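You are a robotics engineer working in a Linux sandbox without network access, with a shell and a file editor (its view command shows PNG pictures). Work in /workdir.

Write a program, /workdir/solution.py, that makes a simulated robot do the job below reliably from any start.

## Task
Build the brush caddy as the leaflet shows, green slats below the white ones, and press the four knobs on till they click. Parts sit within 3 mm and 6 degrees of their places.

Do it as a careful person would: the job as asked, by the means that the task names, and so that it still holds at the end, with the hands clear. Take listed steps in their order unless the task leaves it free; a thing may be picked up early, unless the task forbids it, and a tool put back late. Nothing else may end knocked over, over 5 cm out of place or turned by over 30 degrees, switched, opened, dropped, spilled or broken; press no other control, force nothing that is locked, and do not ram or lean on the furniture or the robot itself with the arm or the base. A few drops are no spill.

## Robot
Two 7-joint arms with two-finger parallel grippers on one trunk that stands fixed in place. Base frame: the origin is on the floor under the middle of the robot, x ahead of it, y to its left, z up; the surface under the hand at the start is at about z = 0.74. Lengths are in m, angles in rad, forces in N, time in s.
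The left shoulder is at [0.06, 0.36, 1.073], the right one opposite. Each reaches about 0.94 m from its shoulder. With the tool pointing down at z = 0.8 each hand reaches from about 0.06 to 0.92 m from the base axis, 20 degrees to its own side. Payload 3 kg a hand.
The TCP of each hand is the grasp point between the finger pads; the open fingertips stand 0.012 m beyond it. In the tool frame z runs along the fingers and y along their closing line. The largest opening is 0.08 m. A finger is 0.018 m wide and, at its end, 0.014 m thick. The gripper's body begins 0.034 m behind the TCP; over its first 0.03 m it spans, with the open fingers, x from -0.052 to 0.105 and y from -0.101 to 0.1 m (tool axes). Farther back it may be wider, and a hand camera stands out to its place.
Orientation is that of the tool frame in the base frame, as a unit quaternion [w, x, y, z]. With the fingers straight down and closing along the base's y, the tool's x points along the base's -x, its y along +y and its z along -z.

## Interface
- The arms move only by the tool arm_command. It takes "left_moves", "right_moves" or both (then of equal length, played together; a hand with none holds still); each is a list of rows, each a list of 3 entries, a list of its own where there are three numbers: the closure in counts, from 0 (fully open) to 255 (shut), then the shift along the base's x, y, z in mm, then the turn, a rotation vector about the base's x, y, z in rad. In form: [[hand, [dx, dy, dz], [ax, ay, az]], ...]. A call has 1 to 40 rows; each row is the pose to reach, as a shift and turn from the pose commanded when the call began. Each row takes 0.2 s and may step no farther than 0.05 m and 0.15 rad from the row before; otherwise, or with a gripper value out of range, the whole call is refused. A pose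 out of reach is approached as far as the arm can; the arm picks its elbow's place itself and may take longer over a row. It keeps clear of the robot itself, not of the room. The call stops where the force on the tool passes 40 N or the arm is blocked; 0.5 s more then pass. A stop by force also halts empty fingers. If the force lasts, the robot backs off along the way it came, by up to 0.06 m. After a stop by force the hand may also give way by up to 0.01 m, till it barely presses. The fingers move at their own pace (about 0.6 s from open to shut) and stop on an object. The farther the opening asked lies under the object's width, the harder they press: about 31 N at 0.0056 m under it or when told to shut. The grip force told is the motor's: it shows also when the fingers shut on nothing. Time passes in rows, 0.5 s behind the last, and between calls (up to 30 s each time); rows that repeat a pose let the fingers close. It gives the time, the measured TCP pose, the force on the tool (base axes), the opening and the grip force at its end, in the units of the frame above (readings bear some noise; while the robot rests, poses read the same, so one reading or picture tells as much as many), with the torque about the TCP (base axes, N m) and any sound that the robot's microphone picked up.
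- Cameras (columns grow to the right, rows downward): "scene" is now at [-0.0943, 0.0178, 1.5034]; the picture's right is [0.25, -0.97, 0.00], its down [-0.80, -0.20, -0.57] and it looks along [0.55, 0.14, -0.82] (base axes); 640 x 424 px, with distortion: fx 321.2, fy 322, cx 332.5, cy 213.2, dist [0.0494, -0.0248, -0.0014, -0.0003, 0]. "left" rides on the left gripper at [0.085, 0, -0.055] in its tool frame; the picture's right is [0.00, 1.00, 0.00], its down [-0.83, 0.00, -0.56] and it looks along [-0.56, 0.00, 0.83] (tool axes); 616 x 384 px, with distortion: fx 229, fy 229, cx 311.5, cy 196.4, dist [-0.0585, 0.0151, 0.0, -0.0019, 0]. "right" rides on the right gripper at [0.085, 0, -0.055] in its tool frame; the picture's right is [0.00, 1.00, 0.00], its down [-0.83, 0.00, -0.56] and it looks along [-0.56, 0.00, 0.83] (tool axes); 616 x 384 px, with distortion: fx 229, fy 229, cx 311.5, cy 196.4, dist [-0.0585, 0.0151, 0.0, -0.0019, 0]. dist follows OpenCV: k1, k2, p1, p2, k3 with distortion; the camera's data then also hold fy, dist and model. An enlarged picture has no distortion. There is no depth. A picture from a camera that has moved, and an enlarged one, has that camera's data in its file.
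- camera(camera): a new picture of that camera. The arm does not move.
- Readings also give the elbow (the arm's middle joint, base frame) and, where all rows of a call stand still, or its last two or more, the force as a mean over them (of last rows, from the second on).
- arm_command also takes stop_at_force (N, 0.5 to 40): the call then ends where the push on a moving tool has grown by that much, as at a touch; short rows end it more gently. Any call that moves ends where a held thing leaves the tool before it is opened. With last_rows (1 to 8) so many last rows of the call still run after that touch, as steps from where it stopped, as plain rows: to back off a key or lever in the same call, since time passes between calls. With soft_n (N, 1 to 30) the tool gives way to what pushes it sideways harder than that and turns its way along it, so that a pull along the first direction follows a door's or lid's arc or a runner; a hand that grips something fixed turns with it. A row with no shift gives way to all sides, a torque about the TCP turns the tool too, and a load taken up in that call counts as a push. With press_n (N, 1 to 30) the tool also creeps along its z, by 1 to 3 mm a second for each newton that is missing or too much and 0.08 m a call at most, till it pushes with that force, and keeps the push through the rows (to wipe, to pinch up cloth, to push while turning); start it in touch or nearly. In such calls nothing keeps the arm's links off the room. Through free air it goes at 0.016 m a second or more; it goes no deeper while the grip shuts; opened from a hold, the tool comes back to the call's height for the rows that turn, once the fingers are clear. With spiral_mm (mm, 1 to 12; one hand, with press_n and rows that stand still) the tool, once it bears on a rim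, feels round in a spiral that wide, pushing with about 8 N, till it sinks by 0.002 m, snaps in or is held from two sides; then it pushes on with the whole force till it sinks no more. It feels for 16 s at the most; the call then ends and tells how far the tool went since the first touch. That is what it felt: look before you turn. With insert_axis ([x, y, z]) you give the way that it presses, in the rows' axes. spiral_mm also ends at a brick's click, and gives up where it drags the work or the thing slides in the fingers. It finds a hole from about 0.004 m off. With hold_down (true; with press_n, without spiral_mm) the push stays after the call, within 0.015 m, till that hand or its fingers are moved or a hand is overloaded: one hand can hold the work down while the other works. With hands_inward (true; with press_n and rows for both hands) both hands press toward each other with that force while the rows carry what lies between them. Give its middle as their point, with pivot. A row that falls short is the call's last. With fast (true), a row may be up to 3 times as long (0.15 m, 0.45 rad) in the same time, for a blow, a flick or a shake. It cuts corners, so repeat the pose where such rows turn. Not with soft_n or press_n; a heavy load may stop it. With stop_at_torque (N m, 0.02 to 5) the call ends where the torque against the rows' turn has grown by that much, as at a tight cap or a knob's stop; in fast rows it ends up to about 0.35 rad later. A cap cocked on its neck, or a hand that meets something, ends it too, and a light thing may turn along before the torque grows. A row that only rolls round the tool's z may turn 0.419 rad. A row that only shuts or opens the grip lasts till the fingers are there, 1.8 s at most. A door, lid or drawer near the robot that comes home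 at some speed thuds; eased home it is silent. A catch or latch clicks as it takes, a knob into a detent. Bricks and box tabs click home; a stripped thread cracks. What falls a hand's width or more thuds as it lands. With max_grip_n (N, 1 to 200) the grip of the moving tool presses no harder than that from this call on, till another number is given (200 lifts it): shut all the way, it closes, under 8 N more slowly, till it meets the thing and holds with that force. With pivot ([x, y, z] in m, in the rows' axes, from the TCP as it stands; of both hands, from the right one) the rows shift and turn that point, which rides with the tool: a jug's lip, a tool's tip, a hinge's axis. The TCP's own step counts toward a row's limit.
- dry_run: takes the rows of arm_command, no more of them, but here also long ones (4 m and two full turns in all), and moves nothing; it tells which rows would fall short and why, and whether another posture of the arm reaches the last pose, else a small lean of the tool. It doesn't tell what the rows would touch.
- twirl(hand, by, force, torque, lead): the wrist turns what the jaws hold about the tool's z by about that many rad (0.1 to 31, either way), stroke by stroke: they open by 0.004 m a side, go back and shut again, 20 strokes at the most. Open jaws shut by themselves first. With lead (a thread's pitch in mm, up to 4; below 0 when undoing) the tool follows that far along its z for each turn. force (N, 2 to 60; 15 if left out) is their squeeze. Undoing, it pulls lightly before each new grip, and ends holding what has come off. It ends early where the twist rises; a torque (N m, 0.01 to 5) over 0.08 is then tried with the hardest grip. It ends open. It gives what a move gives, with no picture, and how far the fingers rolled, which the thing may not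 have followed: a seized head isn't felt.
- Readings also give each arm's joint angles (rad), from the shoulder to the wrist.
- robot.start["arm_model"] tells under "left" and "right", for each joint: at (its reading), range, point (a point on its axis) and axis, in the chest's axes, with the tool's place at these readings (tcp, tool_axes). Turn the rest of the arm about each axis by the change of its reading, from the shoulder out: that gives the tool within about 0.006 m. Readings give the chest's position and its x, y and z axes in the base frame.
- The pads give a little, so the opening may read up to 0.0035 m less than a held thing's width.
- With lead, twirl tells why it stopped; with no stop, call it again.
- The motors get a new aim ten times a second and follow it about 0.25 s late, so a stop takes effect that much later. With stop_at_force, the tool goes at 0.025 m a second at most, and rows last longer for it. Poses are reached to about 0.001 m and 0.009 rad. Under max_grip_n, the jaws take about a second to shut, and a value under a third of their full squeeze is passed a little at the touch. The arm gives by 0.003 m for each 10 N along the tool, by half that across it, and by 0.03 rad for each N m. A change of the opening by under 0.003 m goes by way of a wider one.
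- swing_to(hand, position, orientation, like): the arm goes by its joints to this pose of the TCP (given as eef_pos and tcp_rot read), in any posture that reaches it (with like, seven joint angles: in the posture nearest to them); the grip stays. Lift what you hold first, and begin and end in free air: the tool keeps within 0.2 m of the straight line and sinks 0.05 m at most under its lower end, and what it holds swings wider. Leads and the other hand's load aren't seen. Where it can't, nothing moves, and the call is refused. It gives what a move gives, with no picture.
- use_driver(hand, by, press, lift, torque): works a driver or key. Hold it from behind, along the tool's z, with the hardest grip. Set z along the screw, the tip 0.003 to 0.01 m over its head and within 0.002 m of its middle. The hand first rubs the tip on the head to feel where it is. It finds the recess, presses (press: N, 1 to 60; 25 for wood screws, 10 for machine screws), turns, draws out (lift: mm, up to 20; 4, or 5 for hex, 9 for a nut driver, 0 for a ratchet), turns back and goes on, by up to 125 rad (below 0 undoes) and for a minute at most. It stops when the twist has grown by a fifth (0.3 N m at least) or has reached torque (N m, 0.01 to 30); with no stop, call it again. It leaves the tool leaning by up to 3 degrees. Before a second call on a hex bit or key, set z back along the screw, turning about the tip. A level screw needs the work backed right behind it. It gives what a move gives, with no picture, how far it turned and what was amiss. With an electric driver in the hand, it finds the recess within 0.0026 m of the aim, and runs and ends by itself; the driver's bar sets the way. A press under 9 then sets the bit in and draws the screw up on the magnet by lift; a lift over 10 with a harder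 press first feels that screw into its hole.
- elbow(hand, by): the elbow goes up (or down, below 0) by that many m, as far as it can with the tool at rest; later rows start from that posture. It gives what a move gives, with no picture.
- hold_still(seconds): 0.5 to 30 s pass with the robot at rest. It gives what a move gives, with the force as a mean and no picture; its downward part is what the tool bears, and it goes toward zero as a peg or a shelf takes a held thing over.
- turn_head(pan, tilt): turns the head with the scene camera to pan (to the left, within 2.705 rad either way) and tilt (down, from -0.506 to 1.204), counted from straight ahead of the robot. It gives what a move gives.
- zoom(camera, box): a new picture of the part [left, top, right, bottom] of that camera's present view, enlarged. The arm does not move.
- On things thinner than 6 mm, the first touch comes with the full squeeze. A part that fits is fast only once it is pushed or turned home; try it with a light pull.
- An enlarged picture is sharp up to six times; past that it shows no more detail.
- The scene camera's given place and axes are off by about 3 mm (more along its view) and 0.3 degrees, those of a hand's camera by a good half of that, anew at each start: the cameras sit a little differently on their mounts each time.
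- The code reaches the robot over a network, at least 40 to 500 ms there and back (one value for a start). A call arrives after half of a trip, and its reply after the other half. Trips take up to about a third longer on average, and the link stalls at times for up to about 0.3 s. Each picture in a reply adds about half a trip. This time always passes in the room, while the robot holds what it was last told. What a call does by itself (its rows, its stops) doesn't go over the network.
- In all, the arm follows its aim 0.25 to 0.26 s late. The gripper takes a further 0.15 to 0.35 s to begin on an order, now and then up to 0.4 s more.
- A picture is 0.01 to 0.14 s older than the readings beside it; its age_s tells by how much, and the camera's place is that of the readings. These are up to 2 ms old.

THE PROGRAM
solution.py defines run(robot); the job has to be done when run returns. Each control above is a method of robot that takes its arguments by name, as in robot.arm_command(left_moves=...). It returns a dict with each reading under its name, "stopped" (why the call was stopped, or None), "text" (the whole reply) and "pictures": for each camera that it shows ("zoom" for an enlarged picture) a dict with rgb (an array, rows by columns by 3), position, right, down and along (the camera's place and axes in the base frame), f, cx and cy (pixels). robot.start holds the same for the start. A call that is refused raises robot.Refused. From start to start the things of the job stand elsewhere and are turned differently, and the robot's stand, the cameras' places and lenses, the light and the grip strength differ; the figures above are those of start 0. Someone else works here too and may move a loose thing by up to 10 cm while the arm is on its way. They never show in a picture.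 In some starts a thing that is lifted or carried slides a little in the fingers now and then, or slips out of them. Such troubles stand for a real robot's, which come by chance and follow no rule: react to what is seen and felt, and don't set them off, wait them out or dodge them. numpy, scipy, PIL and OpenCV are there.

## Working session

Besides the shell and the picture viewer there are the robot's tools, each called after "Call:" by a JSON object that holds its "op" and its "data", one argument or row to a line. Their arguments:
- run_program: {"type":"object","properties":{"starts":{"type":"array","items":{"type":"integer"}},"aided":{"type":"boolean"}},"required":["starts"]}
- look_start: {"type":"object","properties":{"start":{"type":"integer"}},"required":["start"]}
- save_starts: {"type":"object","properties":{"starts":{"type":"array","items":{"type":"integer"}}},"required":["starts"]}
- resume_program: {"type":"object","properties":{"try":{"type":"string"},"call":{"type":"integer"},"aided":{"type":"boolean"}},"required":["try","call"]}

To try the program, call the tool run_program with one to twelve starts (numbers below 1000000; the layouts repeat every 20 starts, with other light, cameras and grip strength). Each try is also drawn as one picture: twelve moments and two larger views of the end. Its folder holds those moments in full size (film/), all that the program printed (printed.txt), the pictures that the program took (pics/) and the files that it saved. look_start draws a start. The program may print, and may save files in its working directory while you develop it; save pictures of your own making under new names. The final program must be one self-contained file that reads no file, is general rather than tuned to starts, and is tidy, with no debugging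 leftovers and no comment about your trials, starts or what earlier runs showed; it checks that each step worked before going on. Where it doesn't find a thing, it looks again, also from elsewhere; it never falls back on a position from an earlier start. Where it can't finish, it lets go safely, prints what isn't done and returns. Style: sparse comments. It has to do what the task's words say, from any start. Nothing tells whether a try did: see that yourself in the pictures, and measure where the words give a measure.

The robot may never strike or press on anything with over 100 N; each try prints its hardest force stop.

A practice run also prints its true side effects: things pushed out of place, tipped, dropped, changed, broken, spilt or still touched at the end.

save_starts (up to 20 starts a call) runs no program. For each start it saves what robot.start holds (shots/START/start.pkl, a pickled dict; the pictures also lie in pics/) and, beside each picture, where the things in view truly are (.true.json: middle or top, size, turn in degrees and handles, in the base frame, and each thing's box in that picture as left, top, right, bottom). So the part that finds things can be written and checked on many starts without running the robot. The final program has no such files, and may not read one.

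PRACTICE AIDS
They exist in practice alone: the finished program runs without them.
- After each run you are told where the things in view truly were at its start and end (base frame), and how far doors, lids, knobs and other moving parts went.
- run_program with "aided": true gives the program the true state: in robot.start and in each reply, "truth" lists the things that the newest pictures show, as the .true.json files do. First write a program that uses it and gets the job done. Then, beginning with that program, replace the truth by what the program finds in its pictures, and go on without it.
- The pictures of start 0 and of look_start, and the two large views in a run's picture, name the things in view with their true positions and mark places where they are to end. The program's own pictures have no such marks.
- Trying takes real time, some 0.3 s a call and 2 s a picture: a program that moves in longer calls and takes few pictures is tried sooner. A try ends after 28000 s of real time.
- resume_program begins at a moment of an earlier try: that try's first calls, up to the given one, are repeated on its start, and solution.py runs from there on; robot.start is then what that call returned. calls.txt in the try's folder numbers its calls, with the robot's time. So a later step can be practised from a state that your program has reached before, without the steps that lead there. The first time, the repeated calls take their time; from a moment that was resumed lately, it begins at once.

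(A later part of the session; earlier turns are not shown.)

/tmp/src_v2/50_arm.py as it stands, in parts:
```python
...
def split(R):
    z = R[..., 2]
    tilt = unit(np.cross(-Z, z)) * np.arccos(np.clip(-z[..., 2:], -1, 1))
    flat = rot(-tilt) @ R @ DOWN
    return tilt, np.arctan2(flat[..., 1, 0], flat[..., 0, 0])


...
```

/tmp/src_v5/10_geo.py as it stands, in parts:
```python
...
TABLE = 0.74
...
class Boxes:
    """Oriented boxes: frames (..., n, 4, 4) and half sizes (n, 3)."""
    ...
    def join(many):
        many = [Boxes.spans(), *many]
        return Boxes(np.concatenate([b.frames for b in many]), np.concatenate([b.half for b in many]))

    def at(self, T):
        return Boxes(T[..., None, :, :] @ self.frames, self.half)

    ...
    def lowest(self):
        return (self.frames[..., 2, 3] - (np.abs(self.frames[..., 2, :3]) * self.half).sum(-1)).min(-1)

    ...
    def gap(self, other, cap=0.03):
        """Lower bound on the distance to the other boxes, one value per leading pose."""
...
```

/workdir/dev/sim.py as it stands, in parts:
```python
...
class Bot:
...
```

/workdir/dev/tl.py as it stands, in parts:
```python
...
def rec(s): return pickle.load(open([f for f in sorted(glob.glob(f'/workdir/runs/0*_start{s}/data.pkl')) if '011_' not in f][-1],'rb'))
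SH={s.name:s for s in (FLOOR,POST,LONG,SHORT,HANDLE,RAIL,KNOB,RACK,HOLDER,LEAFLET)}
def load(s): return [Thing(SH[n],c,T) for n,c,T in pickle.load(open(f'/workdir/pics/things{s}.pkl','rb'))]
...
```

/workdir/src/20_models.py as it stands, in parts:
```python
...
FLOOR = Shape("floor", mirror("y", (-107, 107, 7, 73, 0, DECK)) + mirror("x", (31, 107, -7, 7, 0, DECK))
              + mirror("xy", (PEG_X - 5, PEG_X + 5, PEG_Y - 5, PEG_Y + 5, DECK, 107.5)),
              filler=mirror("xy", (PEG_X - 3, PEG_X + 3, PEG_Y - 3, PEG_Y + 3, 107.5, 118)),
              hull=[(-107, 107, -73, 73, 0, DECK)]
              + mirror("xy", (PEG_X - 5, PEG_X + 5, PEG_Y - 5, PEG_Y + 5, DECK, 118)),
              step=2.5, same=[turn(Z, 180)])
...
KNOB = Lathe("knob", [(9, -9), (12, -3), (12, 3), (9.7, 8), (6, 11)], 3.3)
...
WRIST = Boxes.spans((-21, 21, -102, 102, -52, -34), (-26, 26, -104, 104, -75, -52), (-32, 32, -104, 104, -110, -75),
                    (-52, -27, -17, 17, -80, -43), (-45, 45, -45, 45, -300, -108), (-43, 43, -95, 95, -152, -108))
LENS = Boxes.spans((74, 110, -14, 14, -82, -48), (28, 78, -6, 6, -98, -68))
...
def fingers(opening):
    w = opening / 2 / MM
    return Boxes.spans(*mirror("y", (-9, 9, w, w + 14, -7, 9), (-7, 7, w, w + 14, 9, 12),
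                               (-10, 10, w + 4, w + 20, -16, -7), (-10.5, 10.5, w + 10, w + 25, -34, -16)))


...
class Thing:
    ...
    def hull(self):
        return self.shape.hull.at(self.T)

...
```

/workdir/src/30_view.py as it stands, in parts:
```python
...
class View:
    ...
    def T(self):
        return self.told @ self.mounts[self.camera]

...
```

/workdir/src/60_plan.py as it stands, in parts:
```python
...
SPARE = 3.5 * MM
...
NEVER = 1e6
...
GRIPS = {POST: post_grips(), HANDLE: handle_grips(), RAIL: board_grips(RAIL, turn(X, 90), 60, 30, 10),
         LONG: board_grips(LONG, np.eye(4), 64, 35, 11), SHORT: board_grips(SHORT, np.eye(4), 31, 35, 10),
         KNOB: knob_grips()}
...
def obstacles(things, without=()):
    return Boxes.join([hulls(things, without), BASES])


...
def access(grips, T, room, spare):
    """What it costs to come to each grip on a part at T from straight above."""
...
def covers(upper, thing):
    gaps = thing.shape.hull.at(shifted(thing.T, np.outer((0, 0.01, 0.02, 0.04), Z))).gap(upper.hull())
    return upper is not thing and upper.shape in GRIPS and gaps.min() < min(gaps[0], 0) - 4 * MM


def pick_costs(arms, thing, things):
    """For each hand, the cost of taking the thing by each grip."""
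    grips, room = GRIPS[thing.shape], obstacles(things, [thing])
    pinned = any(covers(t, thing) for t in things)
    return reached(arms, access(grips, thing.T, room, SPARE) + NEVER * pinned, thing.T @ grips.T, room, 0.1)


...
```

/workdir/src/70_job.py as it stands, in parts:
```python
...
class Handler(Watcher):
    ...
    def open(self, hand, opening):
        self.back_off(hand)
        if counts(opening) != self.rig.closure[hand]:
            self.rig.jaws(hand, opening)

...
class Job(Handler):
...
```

```bash
cd /workdir; cat src/20_models.py; cat src/10_geo.py
```

```text
# ---------------------------------------------------------------- models (sizes in mm)

def mirror(axes, *spans):
    spans = [tuple(s) for s in spans]
    for axis in axes:
        k = "xyz".index(axis) * 2
        spans += [s[:k] + (-s[k + 1], -s[k]) + s[k + 2:] for s in spans]
    return spans


class Shape:
    """A union of boxes with sampled edges and faces. Fillers stand for rounded bits and carry no samples."""

    def __init__(self, name, solid, filler=(), hull=None, step=2.0, same=(), rests=(), cuts=(11,)):
        self.name = name
        self.solid = solid if isinstance(solid, Boxes) else Boxes.spans(*solid)
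        self.body = Boxes.join([self.solid, Boxes.spans(*filler)])
        self.hull = self.section = Boxes.spans(*hull) if hull else self.body
        self.same = np.array([np.eye(4), *same])
        self.tips = self.body.corners().reshape(-1, 3)
        self.middle = (self.tips.max(0) + self.tips.min(0)) / 2
        self.foot = np.array([0, 0, self.tips[:, 2].min()])
        self.radius = np.linalg.norm(self.tips - self.middle, axis=1).max()
        self.rests = [(self.resting(T), cut * MM) for T, cut in zip((np.eye(4), *rests), cuts)]
        self.sample(step * MM)

    def resting(self, T):
        return shifted(T, -Z * apply(T, self.tips)[:, 2].min())

    def sample(self, step):
        edges, faces = [], []
        eps = 0.05 * MM
        for T, half in zip(self.solid.frames, self.solid.half):
            axes, centre = T[:3, :3].T, T[:3, 3]

            def marks(k, pitch):
                n = max(1, round(2 * half[k] / pitch))
                return ((np.arange(n) + 0.5) / n * 2 - 1) * half[k]

            for k, su, sv in itertools.product(range(3), (-1, 1), (-1, 1)):
                u, v = (k + 1) % 3, (k + 2) % 3
                a, b = axes[u] * su, axes[v] * sv
                pitch = step * np.clip(np.sqrt(half[k] / (6 * step)), 0.6, 2.5)
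                P = centre + a * half[u] + b * half[v] + marks(k, pitch)[:, None] * axes[k]
                free = ~np.any([self.body.contain(P + eps * d) for d in (a + b, a - b, b - a)], 0)
                edges += [(p, axes[k], a, b) for p in P[free]]
            for k, s in itertools.product(range(3), (-1, 1)):
                u, v = (k + 1) % 3, (k + 2) % 3
                grid = np.array(list(itertools.product(marks(u, 3 * step), marks(v, 3 * step))))
                P = centre + s * half[k] * axes[k] + grid @ axes[[u, v]]
                area = 4 * half[u] * half[v] / len(P)
                faces += [(p, s * axes[k] * area) for p in P[~self.body.contain(P + eps * s * axes[k])]]
        self.edges, self.faces = np.array(edges), np.array(faces)

    def edges_from(self, eye):
        """Visible edge points with their direction and outward side, and which are on the outline."""
        P, D, A, B = self.edges.transpose(1, 0, 2)
        look = unit(eye - P)
        fa, fb = (A * look).sum(1), (B * look).sum(1)
        keep = (np.maximum(fa, fb) > 0.05) & (np.abs((D * look).sum(1)) < 0.97)
        keep[keep] = ~self.body.hide((P + 0.05 * MM * (A + B))[keep], eye)
        out = unit(np.cross(D, look))
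        out *= np.sign((out * (A + B)).sum(1))[:, None]
        outline = np.minimum(fa, fb) < 0
        outline[keep] &= ~self.body.hide((P + 1.5 * MM * out)[keep], eye, beyond=True)
        return P[keep], D[keep], out[keep], outline[keep]

    def faces_from(self, eye):
        """Visible surface points, their normals and the area that each stands for."""
        P, N = self.faces.transpose(1, 0, 2)
        area = (N * unit(eye - P)).sum(1)
        keep = area > 0
        keep[keep] = ~self.body.hide((P + 0.05 * MM * unit(N))[keep], eye)
        return P[keep], unit(N[keep]), area[keep]


def circle(radius, height, n=48):
    a = np.arange(n) * 2 * np.pi / n
    return np.column_stack([radius * np.cos(a), radius * np.sin(a), np.full(n, height)]) * MM


class Lathe(Shape):
    """A round, bulging part of rings (radius, height), with a bore in its underside."""

    def __init__(self, name, rings, bore):
        r, z = np.transpose(rings)
        core, full = ([(-w, w, -w, w, z[0], z[-1])] for w in (0.7 * r.max(), r.max()))
        super().__init__(name, core, hull=full, step=1.5, same=[turn(Z, a) for a in range(15, 360, 15)])
        self.rings, self.bore = np.concatenate([circle(*ring) for ring in rings]), circle(bore, z[0], 24)
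        self.tips = self.rings[::6]

    def edges_from(self, eye):
        look = unit(eye)
        u = unit(np.cross(look, [0.6, 0.5, 0.1]))
        flat = (self.rings - eye) @ np.column_stack([u, np.cross(look, u)]) / ((eye - self.rings) @ look)[:, None]
        loops = [self.rings[cv2.convexHull((flat / MM).astype(np.float32), returnPoints=False)[:, 0]]]
        loops += [self.bore] * int(unit(eye - self.foot)[2] < -0.3)
        parts = []
        for loop in loops:
            P, D = (loop + np.roll(loop, 1, 0)) / 2, unit(loop - np.roll(loop, 1, 0))
            out = unit(np.cross(D, eye - P))
            side = np.sign((out * (P - loop.mean(0))).sum(1, keepdims=True)) * (-1 if loop is self.bore else 1)
            parts.append((P, D, out * side, np.ones(len(P), bool)))
        return tuple(map(np.concatenate, zip(*parts)))


def slat(name, body, end):
    return Shape(name, [(-body, body, -6, 6, -17.4, 17.4), *mirror("x", (body, end, -3.1, 3.1, -19.4, 19.4))],
                 filler=mirror("xz", (body + 2, end - 2, -1.3, 1.3, 19.4, 21)),
                 hull=[(-body, body, -6, 6, -17.4, 17.4), *mirror("x", (body, end, -3.1, 3.1, -21, 21))],
                 same=FLIPS, rests=[turn(X, 90)], cuts=(33, 11))


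FLIPS = [turn(X, 180), turn(Y, 180), turn(Z, 180)]
PEG_X, PEG_Y, DECK, POST_TOP = 92, 58, 12, 97
FLOOR = Shape("floor", mirror("y", (-107, 107, 7, 73, 0, DECK)) + mirror("x", (31, 107, -7, 7, 0, DECK))
              + mirror("xy", (PEG_X - 5, PEG_X + 5, PEG_Y - 5, PEG_Y + 5, DECK, 107.5)),
              filler=mirror("xy", (PEG_X - 3, PEG_X + 3, PEG_Y - 3, PEG_Y + 3, 107.5, 118)),
              hull=[(-107, 107, -73, 73, 0, DECK)]
              + mirror("xy", (PEG_X - 5, PEG_X + 5, PEG_Y - 5, PEG_Y + 5, DECK, 118)),
              step=2.5, same=[turn(Z, 180)])
POST = Shape("post", [(*s, -42.5, 42.5) for s in (
    (-15, -5.8, -15, 15), (-5.8, 15, -15, -5.8), (-5.8, -3.7, 5.8, 15), (5.8, 15, -5.8, -3.7),
    (-3.7, 5.8, 5.8, 8), (5.8, 8, -3.7, 8), (3.7, 15, 8, 15), (8, 15, 3.7, 8))],
    hull=[(-15, 15, -15, 15, -42.5, 42.5)], same=[turn(unit(X + Y), 180)], rests=[turn(X, 90), turn(Y, 90)],
    cuts=(80, 28, 28))
LONG = slat("long slat", 76, 82.7)
SHORT = slat("short slat", 42, 48.6)
HANDLE = Shape("handle board", [(-84.5, 84.5, -6, 6, 12, 95), (-30, 30, -6, 6, 0, 12), (-65, 65, -6, 6, 95, 110.5),
                                (-40, 40, -6, 6, 135.5, 152), *mirror("x", (43, 65, -6, 6, 110.5, 127))],
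               filler=mirror("x", (40, 62, -6, 6, 127, 146), (30, 43, -6, 6, 110.5, 135.5)),
               hull=[(-84.5, 84.5, -6, 6, 12, 95), (-30, 30, -6, 6, 0, 12), (-65, 65, -6, 6, 95, 110.5),
                     (-62, 62, -6, 6, 135.5, 152), *mirror("x", (34, 65, -6, 6, 110.5, 135.5))],
               step=2.5, same=[turn(Z, 180)], rests=[turn(X, 90)], cuts=(80, 11))
RAIL = Shape("top rail", [(-52, 52, -15, 15, -6, 6), *mirror("x", (64, 73, -15, 15, -6, 6)),
                          *mirror("xy", (52, 64, 6, 15, -6, 6))],
             hull=[(-73, 73, -15, 15, -6, 6)], same=FLIPS, rests=[turn(X, 90)], cuts=(11, 28))
KNOB = Lathe("knob", [(9, -9), (12, -3), (12, 3), (9.7, 8), (6, 11)], 3.3)
RACK = Shape("rack", [(-88, 88, -29.5, 29.5, 0, 7), *mirror("x", (76, 88, -29.5, 29.5, 7, 19), (30, 62, -29.5, 29.5, 7, 19)),
                      (-16, 16, -29.5, 29.5, 7, 19)], step=3, same=[turn(Z, 180)])
RACK.section = Boxes.spans((-88, 88, -29.5, 29.5, 0, 19))
HOLDER = Shape("holder", [*mirror("y", (-69.5, 69.5, 7, 21.5, 0, 17)), *mirror("x", (31, 69.5, -7, 7, 0, 17))],
               step=3, same=[turn(Z, 180)])
LEAFLET = Shape("leaflet", Boxes.spans((0, 2, -211, 211, 0, 303)).at(turn(Y, 30)), step=6)
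LEAFLET.section = Boxes.spans((5, 115, -211, 211, 0, 20))
LEAFLET.hull = Boxes.join([Boxes.spans((-2, 90, -211, 211, 0, 308)).at(turn(Y, 30)),
                           Boxes.spans((90, 210, -211, 211, 0, 150))])

WRIST = Boxes.spans((-21, 21, -102, 102, -52, -34), (-26, 26, -104, 104, -75, -52), (-32, 32, -104, 104, -110, -75),
                    (-52, -27, -17, 17, -80, -43), (-45, 45, -45, 45, -300, -108), (-43, 43, -95, 95, -152, -108))
LENS = Boxes.spans((74, 110, -14, 14, -82, -48), (28, 78, -6, 6, -98, -68))
CAMERA = frame([0.085, 0, -0.055], np.array([[0, 1, 0], [-0.8264, 0, -0.5631], [-0.5631, 0, 0.8264]]).T)


def fingers(opening):
    w = opening / 2 / MM
    return Boxes.spans(*mirror("y", (-9, 9, w, w + 14, -7, 9), (-7, 7, w, w + 14, 9, 12),
                               (-10, 10, w + 4, w + 20, -16, -7), (-10.5, 10.5, w + 10, w + 25, -34, -16)))


def gripper(opening):
    return Boxes.join([WRIST, LENS, fingers(opening)])


class Thing:
    fit = 1.0

    def __init__(self, shape, colour, T):
        self.shape, self.colour, self.T = shape, colour, T

    def hull(self):
        return self.shape.hull.at(self.T)

    def centre(self):
        return apply(self.T, self.shape.middle[None])[0]

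    def __str__(self):
        return f"{self.colour} {self.shape.name}" if self.shape in (LONG, SHORT) else self.shape.name


def hulls(things, without=()):
    return Boxes.join([t.hull() for t in things if t not in without])

"""Builds the brush caddy: posts, green slats, white slats, handle board, rails, knobs."""
import collections
import contextlib
import functools
import itertools

import cv2
import numpy as np
from scipy import ndimage
from scipy.linalg import eigh
from scipy.sparse.csgraph import dijkstra
from scipy.spatial.transform import Rotation

MM = 1e-3
DEG = np.pi / 180
TABLE = 0.74
HANDS = ("left", "right")
OTHER = {"left": "right", "right": "left"}
SIDE = {"left": 1, "right": -1}
X, Y, Z = np.eye(3)
DOWN = np.diag([-1.0, 1.0, -1.0])
CORNERS = np.array(list(itertools.product((-1, 1), repeat=3)), float)


# ---------------------------------------------------------------- geometry

def rot(vector):
    return Rotation.from_rotvec(np.reshape(vector, (-1, 3))).as_matrix().reshape(np.shape(vector) + (3,))


def rotvec(R):
    return Rotation.from_matrix(R).as_rotvec()


def frame(p=(0, 0, 0), R=np.eye(3)):
    p, R = np.asarray(p, float), np.asarray(R, float)
    T = np.zeros(np.broadcast_shapes(p.shape[:-1], R.shape[:-2]) + (4, 4))
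    T[..., :3, :3], T[..., :3, 3], T[..., 3, 3] = R, p, 1
    return T


def turn(axis, degrees):
    return frame(R=rot(axis * degrees * DEG))


def nudge(d):
    """Frame for a small shift and turn (x, y, z, rx, ry, rz)."""
    d = np.asarray(d, float)
    return frame(d[..., :3], rot(d[..., 3:]))


def shifted(T, d):
    return frame(d) @ T


inv = np.linalg.inv


def apply(T, P):
    return P @ np.swapaxes(T[..., :3, :3], -1, -2) + T[..., None, :3, 3]


def unit(v):
    return v / (np.linalg.norm(v, axis=-1, keepdims=True) + 1e-12)


def ramp(v, low, high):
    return np.clip((v - low) / (high - low), 0, 1)


def apart(A, B):
    """Distance and angle between two frames."""
    return np.linalg.norm(A[:3, 3] - B[:3, 3]), np.linalg.norm(rotvec(A[:3, :3].T @ B[:3, :3]))


class Boxes:
    """Oriented boxes: frames (..., n, 4, 4) and half sizes (n, 3)."""

    def __init__(self, frames, half):
        self.frames, self.half = frames, half

    @staticmethod
    def spans(*spans):
        s = np.array(spans, float).reshape(-1, 3, 2) * MM
        return Boxes(frame(s.mean(2)), np.abs(s[..., 1] - s[..., 0]) / 2)

    @staticmethod
    def join(many):
        many = [Boxes.spans(), *many]
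        return Boxes(np.concatenate([b.frames for b in many]), np.concatenate([b.half for b in many]))

    def at(self, T):
        return Boxes(T[..., None, :, :] @ self.frames, self.half)

    def grown(self, by):
        return Boxes(self.frames, self.half + by)

    def corners(self):
        return apply(self.frames, CORNERS * self.half[:, None])

    def lowest(self):
        return (self.frames[..., 2, 3] - (np.abs(self.frames[..., 2, :3]) * self.half).sum(-1)).min(-1)

    def local(self, P):
        return (P - self.frames[:, None, :3, 3]) @ self.frames[:, :3, :3]

    def contain(self, P):
        return (np.abs(self.local(P)) < self.half[:, None]).all(2).any(0)

    def distance(self, P):
        out = np.maximum(np.abs(self.local(P)) - self.half[:, None], 0)
        return np.linalg.norm(out, axis=2).min(0, initial=1.0)

    def hide(self, P, eye, beyond=False):
        """Which points have a box between them and the eye, or else behind them."""
        if not len(P):
            return np.zeros(0, bool)
        middle = P.mean(0)
        ray = eye - middle
        centre = self.frames[:, :3, 3] - middle
        along = np.clip(centre @ ray / (ray @ ray), 0, 1)
        near = np.linalg.norm(centre - along[:, None] * ray, axis=1) < (
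            np.linalg.norm(self.half, axis=1) + np.linalg.norm(P - middle, axis=1).max())
        some = self if beyond else Boxes(self.frames[near], self.half[near])
        a = some.local(P)
        d = (some.local(eye[None]) - a) * (-1 if beyond else 1)
        d = np.where(np.abs(d) < 1e-9, 1e-9, d)
        t0, t1 = (-some.half[:, None] - a) / d, (some.half[:, None] - a) / d
        enter, leave = np.minimum(t0, t1).max(2), np.maximum(t0, t1).min(2)
        return ((enter < leave) & (leave > 0) & (enter < 1)).any(0)

    def gap(self, other, cap=0.03):
        """Lower bound on the distance to the other boxes, one value per leading pose."""
        lead = self.frames.shape[:-3]
        A, B = self.frames.reshape(-1, len(self.half), 4, 4), other.frames
        if len(A) > 500:
            return np.concatenate([Boxes(A[k:k + 500], self.half).gap(other, cap) for k in range(0, len(A), 500)]).reshape(lead)
        reach_a = (np.abs(A[..., :3, :3]) @ self.half[:, :, None])[..., 0]
        reach_b = (np.abs(B[:, :3, :3]) @ other.half[:, :, None])[..., 0] + cap
        close = True
        for k in range(3):
            close = close & (np.abs(A[:, :, None, k, 3] - B[:, k, 3]) < reach_a[:, :, None, k] + reach_b[:, k])
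        n, i, j = np.nonzero(close)
        Ra = A[n, i, :3, :3]
        C = np.swapaxes(Ra, 1, 2) @ B[j, :3, :3]
        t = np.einsum("nij,ni->nj", Ra, B[j, :3, 3] - A[n, i, :3, 3])
        a, b, M = self.half[i], other.half[j], np.abs(C)
        sep = np.maximum((np.abs(t) - a - np.einsum("nij,nj->ni", M, b)).max(1),
                         (np.abs(np.einsum("nij,ni->nj", C, t)) - b - np.einsum("nij,ni->nj", M, a)).max(1))
        for u, v in itertools.product(range(3), repeat=2):
            u1, u2, v1, v2 = (u + 1) % 3, (u + 2) % 3, (v + 1) % 3, (v + 2) % 3
            size = np.sqrt(np.maximum(1 - C[:, u, v] ** 2, 0))
            s = (np.abs(t[:, u2] * C[:, u1, v] - t[:, u1] * C[:, u2, v]) - a[:, u1] * M[:, u2, v]
                 - a[:, u2] * M[:, u1, v] - b[:, v1] * M[:, u, v2] - b[:, v2] * M[:, u, v1])
            sep = np.maximum(sep, np.where(size > 0.05, s / np.maximum(size, 0.05), -1))
        out = np.full(len(A), float(cap))
        np.minimum.at(out, n, sep)
        return out.reshape(lead)
```

```bash
cd /workdir; cat dev/t28.py; grep -n "INJECT\|TROUBLE\|SHIFT\|SET DOWN\|PLAN\| ON\|found" /tmp/sim209.txt | sed -n '40,75p' | cut -c1-150; cat dev/sim.py | head -80
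```

```text
# a job restored from a recorded picture's state: python3 -i dev/t28.py RUN_startK N
import sys; RUN,N=sys.argv[1],int(sys.argv[2]); sys.argv=sys.argv[:1]; S=int(RUN.split('start')[1])%20+40
exec(open('/workdir/dev/sim.py').read().split("if __name__")[0])
np.set_printoptions(precision=3); rng=np.random.default_rng(0); ROUTES=[]
BOT=Bot(rec(S)['start']); job=Job(BOT); BOT.arms=job.arms; ALL=shots(RUN); d=ALL[N]
job.rig.read.update(d['read']); BOT.r.update(d['read']); job.things=[Thing(SH[n],c,T) for n,c,T in d['things']]; job.floor=next(t for t in job.things if t.shape is FLOOR)
job.site=job.floor.T; job.outline=outline_of(around([Thing(SH[n],c,T) for n,c,T in ALL[12]['things']],0))
for s,i in zip([s for st in job.steps for s in st],d['slots']): s.thing=job.things[i] if i is not None else None
job.held={h:(job.things[i],G) for h,(i,G) in d['held'].items()}
298:  800.8  ON (np.float64(6.2), ['r0'], array([-92.,   0.,  33.]))
309:  828.5 PLAN white long slat [0.49 0.13 0.75] 9.24 ['r318', 'l253']
312:  835.1 INJECT move white long slat
313:  835.1 TROUBLE moved 
326:  875.5   found white long slat [0.46 0.13 0.75] [-0.  1. -0.]
328:  875.5 PLAN white long slat [0.46 0.13 0.75] 8.88 ['r823', 'l662']
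333:  892.6  ON (np.float64(7.0), ['r0', 'l666'], array([  0., -58.,  75.]))
343:  919.2  ON (np.float64(0.0), ['l0'], array([  0., -58.,  75.]))
356:  949.1 PLAN white long slat [0.49 0.29 0.77] 12.36 ['l94', 'r23']
363:  966.6  ON (np.float64(7.8), ['l0', 'r24'], array([ 0., 58., 75.]))
373:  996.1  ON (np.float64(0.0), ['r0'], array([ 0., 58., 75.]))
383: 1020.4 PLAN white short slat [ 0.42 -0.35  0.75] 8.21 ['r459', 'l422']
390: 1035.9  ON (np.float64(7.2), ['r0', 'l11'], array([92.,  0., 75.]))
401: 1068.4  ON (np.float64(0.0), ['l0'], array([92.,  0., 75.]))
413: 1097.0 PLAN white short slat [ 0.58 -0.17  0.75] 16.32 ['r485', 'l48']
420: 1119.1  ON (np.float64(13.4), ['r0', 'l48'], array([-92.,   0.,  75.]))
429: 1148.4  ON (np.float64(2.1), ['l0'], array([-92.,   0.,  75.]))
440: 1174.7 PLAN handle board [0.57 0.31 0.82] 0.00 ['l12']
446: 1189.4  ON (np.float64(0.0), ['l0'], array([0., 0., 2.]))
458: 1222.7 PLAN top rail [0.25 0.18 0.75] 8.75 ['l639']
465: 1242.3  ON (np.float64(0.6), ['l0'], array([-92.,   0., 103.]))
486: 1300.0 PLAN top rail [ 0.25 -0.04  0.75] 5.30 ['r629']
494: 1326.4  ON (np.float64(0.0), ['r0'], array([ 92.,   0., 103.]))
507: 1357.0 PLAN knob [ 0.5  -0.37  0.75] 2.78 ['r178']
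513: 1373.0  ON (np.float64(1.2), ['r0'], array([-92., -58., 118.]))
514: 1373.0 INJECT knob
515: 1374.0 TROUBLE the knob slipped out of the right hand 
527: 1413.3   found knob [ 0.51 -0.31  0.75] [-1.  0.  0.]
532: 1433.2 PLAN knob [ 0.59 -0.27  0.75] 2.78 ['r120']
538: 1449.4  ON (np.float64(1.2), ['r0'], array([-92., -58., 118.]))
550: 1472.8 PLAN knob [ 0.32 -0.29  0.75] 5.51 ['r208']
556: 1488.3  ON (np.float64(1.1), ['r0'], array([ 92.,  58., 118.]))
568: 1512.7 PLAN knob [ 0.51 -0.31  0.75] 18.50 ['r16', 'l525']
574: 1530.7  ON (np.float64(11.1), ['r0', 'l544'], array([ 92., -58., 118.]))
586: 1560.4  ON (np.float64(1.3), ['l0'], array([ 92., -58., 118.]))
598: 1584.3 SHIFT knob [0.58 0.18 0.75] 1000000.00
# kinematic dry run of the executive: python3 dev/sim.py S..  (S = 40..59); no pictures, no contacts
import sys,glob,pickle,time,traceback
exec(open('/workdir/dev/tl.py').read()); exec(compile(open('/workdir/src/70_job.py').read(),'70_job','exec'))
LOG=[]
def note(*a): LOG.append(f"{BOT.t:7.1f} "+' '.join(f'{x:.2f}' if isinstance(x,float) else str(x) for x in a))
class Bot:
    class Refused(Exception): pass
    def __init__(s,start):
        s.start=start; s.t=0; s.r=dict(start); s.want={}; s.arms=None
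    def put(s,h,T,q=None):
        if q is None: q=s.arms[h].solve(T[None])[0][0]
        x,y,z,w=Rotation.from_matrix(T[:3,:3]).as_quat(); s.r.update({h+'_eef_pos':T[:3,3].copy(),h+'_tcp_rot':[w,x,y,z],h+'_joint angles':q})
    def reply(s,dt,stopped=None,**k): s.t+=dt+0.3; return dict(s.r,stopped=stopped,clock=s.t,heard=k.get('heard',''))
    def hold_still(s,seconds): return s.reply(seconds+0.5)
    def swing_to(s,hand,position,orientation,like):
        dq=np.abs(np.array(like)-s.r[hand+'_joint angles']).max()
        s.put(hand,frame(position,Rotation.from_quat(orientation[1:]+orientation[:1]).as_matrix()),np.array(like)); return s.reply(0.6+1.6*dq)
    def arm_command(s,**k):
        h=next(x for x in HANDS if x+'_moves' in k); rows=k[h+'_moves']; c,d,a=rows[-1]; T=qpose(s.r,h); stopped=None; heard=''
        assert len(rows)<=40
        d=np.array(d)*MM; caller=[f.name for f in traceback.extract_stack()]
        if k.get('stop_at_force')==3 and 'insert' not in caller: d[2]+=3.5*MM; stopped='touch'
        if 'insert' in caller:
            if k.get('stop_at_force') in (8,22): d*=0; heard='snap'
        s.put(h,frame(T[:3,3]+d,rot(np.array(a))@T[:3,:3]))
        if s.arms[h].solve(qpose(s.r,h)[None])[1][0]<0: note('OUT OF REACH',caller[-5:])
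        s.r[h+'_grip_width']=s.want[h] if c==255 else 0.08*(1-c/255)
        return s.reply(0.2*len(rows)+0.5,stopped,heard=heard)
class V: pass
Rig.picture=lambda self,hand,points=None:(self.settle(),setattr(BOT,'t',BOT.t+0.5),V())[2]
def best_fit(views,thing,things,axes,loose,tries): thing.T=tries[0][0]; return 0.9
def settle_on(views,thing,things,*a):
    if rng.random()<0.5 and not rack_of(thing,things) and thing.shape is not HANDLE: thing.T=shifted(thing.T,np.r_[rng.normal(0,0.3*MM,2),0])
    return 0.9
refine=calibrate=orient=find_grooves=lambda *a:None
agreement=lambda *a:0.9
Boxes_hide=Boxes.hide
support=lambda *a:(0.9,0.9)
class Scan:
    def __init__(s,v): pass
nearest=lambda v,P:[]
Watcher.register=lambda s,v:None
_close=Handler.close_on
def close_on(self,hand,thing,grip,width): BOT.want[hand]=width-0.5*MM; _close(self,hand,thing,grip,width)
Handler.close_on=close_on
_route=Mover.route
def route(self,hand,goal,*more):
    t=time.time(); r=_route(self,hand,goal,*more); ROUTES.append((time.time()-t,len(r) if r else 0))
    if not r:
        note('  noroute',hand,goal[:3,3],[f.name for f in traceback.extract_stack()][-4:-1]); global FAIL
        FAIL=(self.rig.read.copy(),[(t.shape.name,t.colour,t.T) for t in self.things],{h:(self.things.index(t),G) for h,(t,G) in self.held.items()},hand,goal)
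        pickle.dump(FAIL,open(f'/tmp/fail{S}.pkl','wb'))
    return r
Mover.route=route
if __name__=='__main__':
  for arg in sys.argv[1:]:
    S=int(arg)%20+40; rng=np.random.default_rng(int(arg)); LOG.clear(); ROUTES=[]; BOT=Bot(rec(S)['start']); t0=time.time()
    def identify(views,wanted,known):
        if known: return []
        th=load(S)
        if int(arg)>=60:
            for t in th:
                if t.shape is not RACK and not rack_of(t,th) and t.shape not in (HANDLE,HOLDER): t.T=shifted(t.T,np.r_[rng.normal(0,1*MM,2),0])
        return th
    job=Job(BOT); BOT.arms=job.arms
    try: job.build(); end='DONE'
    except Trouble as e: end='GAVE UP '+str(e)
    except Exception: end=traceback.format_exc()
    open(f'/tmp/sim{arg}.txt','w').write('\n'.join(LOG)); R=np.array(ROUTES); n=lambda w:sum(w in l for l in LOG)
    print(arg,end,f"t={BOT.t:.0f} cpu={time.time()-t0:.0f} routes {len(R)} max {R[:,0].max():.1f}s legs {R[:,1].mean():.1f} none {n('noroute')} trouble {n('TROUBLE')} meet {n('meeting')} drag {n('DRAG')} down {n('SET DOWN')} oor {n('OUT OF')}",flush=True)
```

```bash
cd /workdir; export OMP_NUM_THREADS=1; grep -n "knob" /tmp/sim209.txt | grep "INJECT\|found\|SHIFT\|SET D" | head -12 | cut -c1-120
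cat > dev/t29.py <<'E'
import sys; N=int(sys.argv[1]); sys.argv=sys.argv[:1]; S=N%20+40
exec(open('/workdir/dev/sim.py').read().split("if __name__")[0])
np.set_printoptions(precision=3,suppress=True); rng=np.random.default_rng(0); ROUTES=[]
BOT=Bot(rec(S)['start']); job=Job(BOT); BOT.arms=job.arms
job.things=[Thing(SH[n],c,T) for n,c,T in pickle.load(open(f'/tmp/end{N}.pkl','rb'))]
job.floor=next(t for t in job.things if t.shape is FLOOR); print('floor',job.floor.T[:3,3])
k=min([t for t in job.things if t.shape is KNOB],key=lambda t:t.T[2,3]); print(k.T)
g=GRIPS[KNOB]; room=obstacles(job.things,[k]); c=access(g,k.T,room,SPARE); print((c<NEVER/2).sum(), [str(t) for t in job.things if covers(t,k)])
tools=k.T@g.T; ok=tools[:,2,2]<-0.3
f=fingers(0.031).at(tools[ok]).lowest()-TABLE; b=Boxes.join([WRIST,LENS]).at(tools[ok]).lowest()-TABLE
print(ok.sum(), ((f>0.0008)&(b>0.003)).sum(), [ (str(t),round(float(t.hull().gap(k.hull(),0.1)),3)) for t in job.things if t is not k and t.hull().gap(k.hull(),0.1)<0.1])
print({h:v.min() for h,v in pick_costs(job.arms,k,job.things).items()})
E
python3 dev/t29.py 209
```

```text
23:   79.9 SHIFT knob [ 0.61 -0.02  0.75] 1.62
29:   98.5 SET DOWN knob [0.73 0.23 0.75]
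30:   98.5 INJECT knob
44:  139.4   found knob [0.61 0.01 0.75] [-0.91  0.   -0.42]
52:  160.0 SHIFT knob [0.61 0.01 0.75] 1000000.00
60:  186.4 SET DOWN knob [0.58 0.18 0.75]
514: 1373.0 INJECT knob
527: 1413.3   found knob [ 0.51 -0.31  0.75] [-1.  0.  0.]
598: 1584.3 SHIFT knob [0.58 0.18 0.75] 1000000.00
604: 1600.3 SET DOWN knob [0.58 0.18 0.75]
611: 1630.0 SHIFT knob [0.58 0.18 0.75] 1000000.00
619: 1652.4 SET DOWN knob [0.58 0.15 0.75]
floor [ 0.468 -0.023  0.74 ]
[[ 0.135 -0.942 -0.308  0.582]
 [ 0.038 -0.305  0.951  0.152]
 [-0.99  -0.14  -0.006  0.752]
 [ 0.     0.     0.     1.   ]]
0 []
206 0 [('leaflet', 0.046), ('floor', 0.091), ('holder', 0.077), ('green long slat', 0.099), ('white long slat', 0.099), ('post', 0.09)]
{'left': np.float64(1000000.0), 'right': np.float64(1000000.0)}
```

```bash
cd /workdir; cat src/45_hunt.py; cat src/40_find.py
```

```text
# ---------------------------------------------------------------- finding a part that lies anyhow

CUBE = Rotation.create_group("O").as_matrix()
RIMS = np.array([(a, b) for a, b in itertools.combinations(CORNERS, 2) if (a != b).sum() == 1])


class Lines:
    """The straight edges, in some views, that border on a colour and that the known things do not account for."""
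    BINS = 12

    def __init__(self, views, colour, things):
        self.views, self.things, self.lines, self.maps = views, things, [], []
        for view in views:
            found = cv2.createLineSegmentDetector().detect(view.image.mean(2).astype(np.uint8))[0]
            found = np.zeros((0, 2, 2)) if found is None else found.reshape(-1, 2, 2)
            P, D = map(np.concatenate, zip(*(view.edges(t, hulls(things, [t]))[:2] for t in things)))
            known = self.drawn(view, view.project(np.stack([P - 3 * MM * D, P + 3 * MM * D], 1))[0], 2)
            likely = cv2.dilate(view.colours[colour], np.ones((7, 7), np.uint8)) * Scan.unscreened(view)
            fresh = (self.cover(known, found) < 0.5) & (lookup(likely, found.mean(1)) > 0.3)
            self.lines.append(found[fresh])
            self.maps.append(self.drawn(view, found[fresh], 3))

    def slant(self, ends):
        d = ends[..., 1, :] - ends[..., 0, :]
        return np.arctan2(d[..., 1], d[..., 0]) / np.pi * self.BINS

    def drawn(self, view, ends, blur):
        """For each slant, a map of how near a line of that slant is."""
        maps = np.ones((self.BINS, *view.size[::-1]), np.uint8)
        for k, blank in enumerate(maps):
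            cv2.polylines(blank, ends[(self.slant(ends) - k + 1) % self.BINS < 2].round().astype(np.int32), False, 0)
            blank[:] = 255 * np.exp(-0.5 * (np.minimum(cv2.distanceTransform(blank, cv2.DIST_L2, 3), 99) / blur) ** 2)
        maps[:, [0, -1]] = maps[:, :, [0, -1]] = 0
        return maps

    def cover(self, maps, ends):
        share = np.linspace(0.1, 0.9, 5)[:, None]
        uv = np.clip(ends[..., :1, :] * (1 - share) + ends[..., 1:, :] * share, 0, np.array(maps.shape[:0:-1]) - 1).round().astype(int)
        return maps[self.slant(ends).round().astype(int)[..., None] % self.BINS, uv[..., 1], uv[..., 0]].mean(-1) / 255

    def rods(self, longest):
        """The best attested of these edges in space, as pairs of points."""
        heights = TABLE + np.array(list(itertools.product(np.arange(3, 190, 3) * MM, repeat=2)))
        taken, rated = hulls(self.things).grown(2 * MM), []
        for view, lines in zip(self.views, self.lines):
            eye = view.T[:3, 3]
            rays = np.dstack([(lines - view.c) / view.f, np.ones((len(lines), 2))]) @ view.T[:3, :3].T
            for ray in rays[(rays[..., 2] < -0.2).all(1) & (np.linalg.norm(rays[:, 0] - rays[:, 1], axis=1) > 0.05)]:
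                ends = eye + ((heights - eye[2]) / ray[:, 2])[..., None] * ray
                length = np.linalg.norm(ends[:, 0] - ends[:, 1], axis=1)
                score = sum(self.cover(maps, v.project(ends)[0]) for v, maps in zip(self.views, self.maps) if v is not view)
                k = np.argmax(score * (length < longest + 5 * MM))
                if ends[k, :, 2].max() > TABLE + 7 * MM and not taken.contain(ends[k].mean(0)[None])[0]:
                    rated.append((score[k] * np.sqrt(length[k]), ends[k]))
        return [ends for _, ends in sorted(rated, key=lambda r: -r[0])[:16]]

    def rate(self, blocks, half):
        """How much of a block's visible edges is borne out, at each of its poses."""
        ends = apply(blocks, (RIMS * half).reshape(-1, 3)).reshape(-1, len(RIMS), 2, 3)
        length, seen, due = np.abs(RIMS[:, 0] - RIMS[:, 1]) @ half, 0, 0
        for view, maps in zip(self.views, self.maps):
            eye = np.einsum("nij,ni->nj", blocks[:, :3, :3], view.T[:3, 3] - blocks[:, :3, 3])
            visible = (eye[:, None] * RIMS.mean(1) > half).any(2)
            seen, due = seen + visible * self.cover(maps, view.project(ends)[0]) @ length, due + visible @ length
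        return seen / due

    def poses(self, shape):
        """The likeliest poses of a shape that has one of its edges on one of these."""
        middle, half = shape.hull.frames[0], shape.hull.half[0]
        spins = rot(np.arange(0, 360, 10)[:, None] * DEG * X)
        local = []
        for R in CUBE[CUBE[:, 0].sum(1) > 0][::1 if shape is HANDLE else 2]:
            size = np.abs(R) @ half
            local += [(size[0], frame(R=spins) @ frame([x, *size[1:]], R)) for x in np.arange(-size[0], size[0], 4 * MM)]
        rated = []
        for a, b in self.rods(2 * half.max()):
            along, far = unit(b - a), np.linalg.norm(b - a)
            side = unit(np.cross(along, [0.3, 0.5, 0.8]))
            fitting = [T for size, T in local if abs(T[0, 0, 3]) < size - far / 2 + 4 * MM]
            blocks = frame((a + b) / 2, np.column_stack([along, side, np.cross(along, side)])) @ np.reshape(fitting, (-1, 4, 4))
            blocks = blocks[shape.hull.at(blocks @ inv(middle)).lowest() > TABLE - 4 * MM]
            score = self.rate(blocks, half)
            rated += [(score[k], blocks[k] @ inv(middle)) for k in np.argsort(-score)[:2]]
        return [T for _, T in sorted(rated, key=lambda r: -r[0])[:10]]


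def guises(shape):
    """The ways in which a shape can fill its main block."""
    if shape is POST:
        return [turn(Z, yaw) for yaw in range(0, 360, 90)]
    return [np.eye(4), shape.hull.frames[0] @ turn(Y, 180) @ inv(shape.hull.frames[0])][:1 + (shape is HANDLE)]


def balls(views, things):
    scan = Scan(views)
    scan.explain(things)
    return [T for height in np.arange(10, 140, 8) * MM
            for T in scan.guesses(KNOB, "white", frame(height * Z), height, hulls(things), 2)]


def laid_down(thing):
    """The nearest pose in which a part rests on the table."""
    ups = [(S @ inv(rest))[:3, 2] for rest, _ in thing.shape.rests for S in thing.shape.same]
    up = max((thing.T[:3, :3] @ u for u in ups), key=lambda u: u[2])
    basis = frame(thing.centre())
    T = basis @ frame(R=rot(unit(np.cross(up, Z)) * np.arccos(min(up[2], 1)))) @ inv(basis) @ thing.T
    return shifted(T, Z * (TABLE - apply(T, thing.shape.tips)[:, 2].min()))


def orient(views, knob, things):
    """Turns a knob's model so that its bore lies where the views show a dark spot, or else where none can see it."""
    turns = np.array([turn(Z, yaw) @ turn(Y, tilt) for tilt in range(0, 181, 5) for yaw in range(0, 360, 5)])
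    poses, darkness = shifted(turns, knob.T[:3, 3]), 0
    for view in views:
        inner, outer = (lookup(view.image.mean(2), view.project(apply(poses, circle(r, -9, 8)))[0]) for r in (1.5, 5.5))
        facing = turns[:, :3, 2] @ unit(knob.T[:3, 3] - view.T[:3, 3]) > 0.3
        darkness += facing * view.shows(knob.T[None, :3, 3], hulls(things, [knob])) * np.maximum(1 - inner.mean(1) / (outer.min(1) + 1), 0)
    if darkness.max() > 0.3:
        tries = [(poses[darkness.argmax()], (2, *TIGHT), 0)]
    else:
        tries = [(frame(knob.T[:3, 3]) @ turn(Z, yaw) @ turn(Y, 27), (2, *TIGHT), 0) for yaw in range(0, 360, 45)]
    tumbled = best_fit(views, knob, things, np.eye(3), np.array([0.003, 0.003, 0.003, 0.1, 0.1, 0.1]), tries)
    axis = knob.T[:3, 2]
    note("  orient", darkness.max(), tumbled, axis, knob.T[:3, 3] / MM)
    if darkness.max() < 0.3 and knob.T[2, 3] < TABLE + 10.5 * MM:
        knob.T = frame([*knob.T[:2, 3], TABLE] - KNOB.foot)
    else:
        level = unit(np.cross(Z, axis + 1e-6 * X))
        knob.T = frame(knob.T[:3, 3], np.column_stack([np.cross(level, axis), level, axis]))


def hunt(views, shape, colour, things):
    """A part in whatever pose, in a list that is empty if there is none."""
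    free, found = range(3 if shape is KNOB else 6), []
    loose = np.array([0.005, 0.005, 0.005, 0.15, 0.15, 0.15]) * (np.arange(6) < len(free))
    for start in balls(views, things) if shape is KNOB else Lines(views, colour, things).poses(shape):
        thing = Thing(shape, colour, start)
        best_fit(views, thing, things, np.eye(3), loose, [(start @ guise, WIDE, 0) for guise in guises(shape)])
        edges, share = support(views, [thing], things, np.eye(3), free)
        thing.fit = np.sqrt(max(edges, 0)) * share
        DEBUG.append((thing, start, edges, share, clash(thing, things)))
        if thing.fit > 0.45 and not clash(thing, things) and thing.hull().lowest() > TABLE - 3 * MM:
            found.append(thing)
    found = sorted(found, key=lambda t: -t.fit)[:1]
    for thing in found if shape is not KNOB else ():
        flat = Thing(shape, colour, laid_down(thing))
        far, angle = apart(flat.T, thing.T)
        if far < 4 * MM and angle < 10 * DEG and settle_on(views, flat, things, (2, *TIGHT)) > thing.fit - 0.12:
            thing.T = flat.T
        thing.T = shifted(thing.T, Z * max(TABLE - thing.hull().lowest(), 0))
    return found


# ---------------------------------------------------------------- finding things

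CELL = 2 * MM
ORIGIN, CELLS = np.array([0.14, -0.72]), (480, 720)


class Scan:
    """What a set of views tells about level slices of the room over the table."""

    def __init__(self, views):
        self.views, self.slices, self.known = views, {}, []
        self.open = [self.unscreened(v) for v in views]

    def explain(self, known):
        self.slices, self.known = {}, list(known)

    @staticmethod
    def unscreened(view):
        w, h = view.size
        uv = np.stack(np.meshgrid(np.arange(2, w, 4), np.arange(2, h, 4)), -1)
        rays = np.dstack([(uv - view.c) / view.f, np.ones(uv.shape[:2])])
        hidden = view.screen.hide(apply(view.T, rays.reshape(-1, 3) * 0.4), view.T[:3, 3])
        return cv2.resize(cv2.erode((~hidden).reshape(uv.shape[:2]).astype(np.float32), None), (w, h))

    def slice(self, colour, height):
        """How surely each cell at that height is filled with that colour."""
        if (colour, height) not in self.slices:
            least, total, count = np.ones(CELLS, np.float32), 0, 0
            for view, clear in zip(self.views, self.open):
                K = np.array([[view.f, 0, view.c[0]], [0, view.f, view.c[1]], [0, 0, 1]])
                plane = np.array([[0, CELL, ORIGIN[0]], [CELL, 0, ORIGIN[1]], [0, 0, TABLE + height], [0, 0, 1]])
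                H = K @ inv(view.T)[:3] @ plane
                clear = clear.copy()
                for box in hulls([t for t in self.known if t.colour in (colour, "card")]).corners():
                    outline = np.clip(view.project(box)[0], -2e4, 2e4).round().astype(np.int32)
                    cv2.fillConvexPoly(clear, cv2.convexHull(outline), 0)
                maps = cv2.merge([view.colours[colour], view.colours["bare"], clear])
                own, bare, seen = cv2.split(cv2.warpPerspective(maps, H, CELLS[::-1], flags=cv2.INTER_LINEAR | cv2.WARP_INVERSE_MAP))
                seen *= H[2, 0] * np.arange(CELLS[1]) + H[2, 1] * np.arange(CELLS[0])[:, None] + H[2, 2] > 0.05
                least = np.minimum(least, 1 - seen * (1 - own) * (0.3 + 0.6 * bare))
                total, count = total + seen * own, count + seen
            self.slices[colour, height] = least * total / (count + 0.2)
        return self.slices[colour, height]

    def guesses(self, shape, colour, rest, height, taken, many):
        """The likeliest poses of a shape at rest, by its cross-section at that height."""
        filled = self.slice(colour, height)
        middle = shape.section.at(rest).corners().reshape(-1, 3)
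        rest = shifted(rest, -(middle.min(0) + middle.max(0)) / 2 * [1, 1, 0])
        section = shape.section.at(rest)
        reach = np.linalg.norm(section.corners()[..., :2], axis=2).max()
        n = int(reach / CELL) + 6
        grid = np.stack(np.meshgrid(*[np.arange(-n, n + 1) * CELL] * 2, height, indexing="ij"), -1).reshape(-1, 3)
        inside = section.contain(grid).reshape(2 * n + 1, -1).astype(np.float32)
        ring = cv2.dilate(inside, cv2.getStructuringElement(cv2.MORPH_ELLIPSE, (9, 9))) - inside
        kernel = inside / inside.sum() - 0.8 * ring / ring.sum()
        span = 180 if np.abs(inside - inside[::-1, ::-1]).sum() < 0.1 * inside.sum() else 360
        best, yaws = np.full(CELLS, -1.0, np.float32), np.zeros(CELLS, np.float32)
        for yaw in np.arange(-90, span - 90, max(5 * MM / reach / DEG, 2.5)):
            turned = cv2.warpAffine(kernel, cv2.getRotationMatrix2D((n, n), yaw, 1), kernel.shape)
            score = cv2.filter2D(filled, -1, turned, borderType=cv2.BORDER_CONSTANT)
            yaws[score > best] = yaw
            best = np.maximum(best, score)
        cells = np.argwhere((best == ndimage.maximum_filter(best, 9)) & (best > 0.12))
        cells = cells[np.argsort(-best[tuple(cells.T)])]
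        spots = np.column_stack([ORIGIN + cells * CELL, np.full(len(cells), TABLE)])
        free = ~taken.contain(spots + Z * height)
        return [shifted(turn(Z, yaws[tuple(c)]) @ rest, p) for c, p in zip(cells[free][:many], spots[free])]

    def candidates(self, shape, colour, things, many):
        taken = Boxes.join([hulls([t for t in things if RACK not in (t.shape, shape) and t.shape is not HOLDER]), BASES])
        found = [T for rest, cut in shape.rests for T in self.guesses(shape, colour, rest, cut, taken, many)]
        if shape is HANDLE:
            found += self.guesses(HOLDER, colour, np.eye(4), 11 * MM, taken, many)
        return [Thing(shape, colour, T) for T in found]

    def traces(self, colour):
        """The places that have the most of a colour that the known things do not account for."""
        filled = cv2.blur(np.max([self.slice(colour, height * MM) for height in (11, 28, 45)], 0), (9, 9))
        cells = np.argwhere((filled == ndimage.maximum_filter(filled, 41)) & (filled > 0.25))
        return [np.r_[ORIGIN + c * CELL, TABLE] for c in cells[np.argsort(-filled[tuple(cells.T)])[:3]]]


def rack_of(thing, things):
    foot = np.array([[*thing.centre()[:2], TABLE + 5 * MM]])
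    racks = [t for t in things if t.shape is RACK and t.shape.section.at(t.T).contain(foot)[0]]
    return racks[0] if racks and thing.shape in (LONG, SHORT) and abs(thing.T[2, 2]) > 0.9 else None


def ground(thing, things):
    """Sets a thing down on the table, or in the rack or holder that it stands in."""
    low = apply(thing.T, thing.shape.tips)[:, 2].min()
    holders = [np.linalg.norm((t.T - thing.T)[:2, 3]) < 0.03 for t in things if t.shape is HOLDER]
    lift = 5 * MM if thing.shape is HANDLE and thing.T[2, 2] > 0.9 and all(holders) else 4 * MM if rack_of(thing, things) else 0
    thing.T = shifted(thing.T, Z * (TABLE + lift - low))


def settle_on(views, thing, things, reaches, loose=0.01, sink=0.0):
    """Fits a thing that rests on the table; tells how well the pictures bear it out."""
    free = (0, 1) if thing.shape is KNOB else FLAT
    refine(views, [thing], things, np.eye(3), np.array([loose, loose, sink, 0, 0, 0.2 * (5 in free)]), reaches)
    edges, colour = support(views, [thing], things, np.eye(3), free, max(reaches[-1], 0.7) * MM)
    return np.sqrt(max(edges, 0)) * colour


def clash(thing, things):
    nested = [t for t in things if {t.shape, thing.shape} in ({RACK, LONG}, {RACK, SHORT}, {HOLDER, HANDLE}, {FLOOR, HANDLE}, {FLOOR, KNOB})]
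    cores = [t.shape.body.at(t.T) if t.shape in (POST, RAIL) else t.hull().grown(-3 * MM * (t.shape is KNOB))
             for t in things if t not in (thing, *nested)]
    return thing.shape.body.at(thing.T).grown(-2 * MM * (thing.shape is KNOB)).gap(Boxes.join(cores)) < -4 * MM


def identify(views, wanted, known):
    """The wanted things (shape, colour, count) that the views show besides the known ones, the clearest first."""
    scan, things = Scan(views), list(known)
    left = {(shape, colour): count for shape, colour, count in wanted}
    stages = (FLOOR, HANDLE), (LONG, RAIL), (SHORT,), (RACK, POST), (KNOB,)
    for bar, stage in [(0.3, (LEAFLET,)), *itertools.product((0.64, 0.55, 0.45, 0.35), stages)]:
        scan.explain(things)
        rated = []
        for (shape, colour), count in left.items():
            for thing in scan.candidates(shape, colour, things, count + 3) if count and shape in stage else ():
                ground(thing, things)
                if not clash(thing, things):
                    reaches = (15, 10, 6, 4, 2, 1.5) if shape in (LEAFLET, HANDLE) else (5, 3, 2, 1.5)
                    sink = 3 * MM if shape in (LONG, SHORT, LEAFLET) and thing.T[2, 2] > 0.9 else 0
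                    thing.fit = settle_on(nearest(views, thing.centre()), thing, things, reaches, 0.02, sink)
                    rated.append(thing)
        for thing in sorted(rated, key=lambda t: -t.fit):
            key = thing.shape, thing.colour
            ok = left[key] and thing.fit > bar and not clash(thing, things)
            DEBUG.append((thing, ok, clash(thing, things)))
            if ok:
                left[key] -= 1
                things.append(thing)
                if thing.shape is HANDLE and all(t.shape is not HOLDER for t in things):
                    things.append(Thing(HOLDER, "wood", shifted(thing.T, -5 * MM * Z)))
    for thing in things[len(known):]:
        if thing.shape in (LONG, SHORT):
            ground(thing, things)
    return things[len(known):]


DEBUG = []
PARTS = [(POST, "wood", 4), (LONG, "green", 2), (SHORT, "green", 2), (LONG, "white", 2), (SHORT, "white", 2),
         (HANDLE, "wood", 1), (RAIL, "green", 2), (KNOB, "white", 4)]
SETTING = [(LEAFLET, "card", 1), (FLOOR, "wood", 1), (RACK, "wood", 2)]
BASES = Boxes.spans(*mirror("y", (-100, 135, 260, 460, 700, 900), (-50, 135, 240, 480, 900, 1150)))
```

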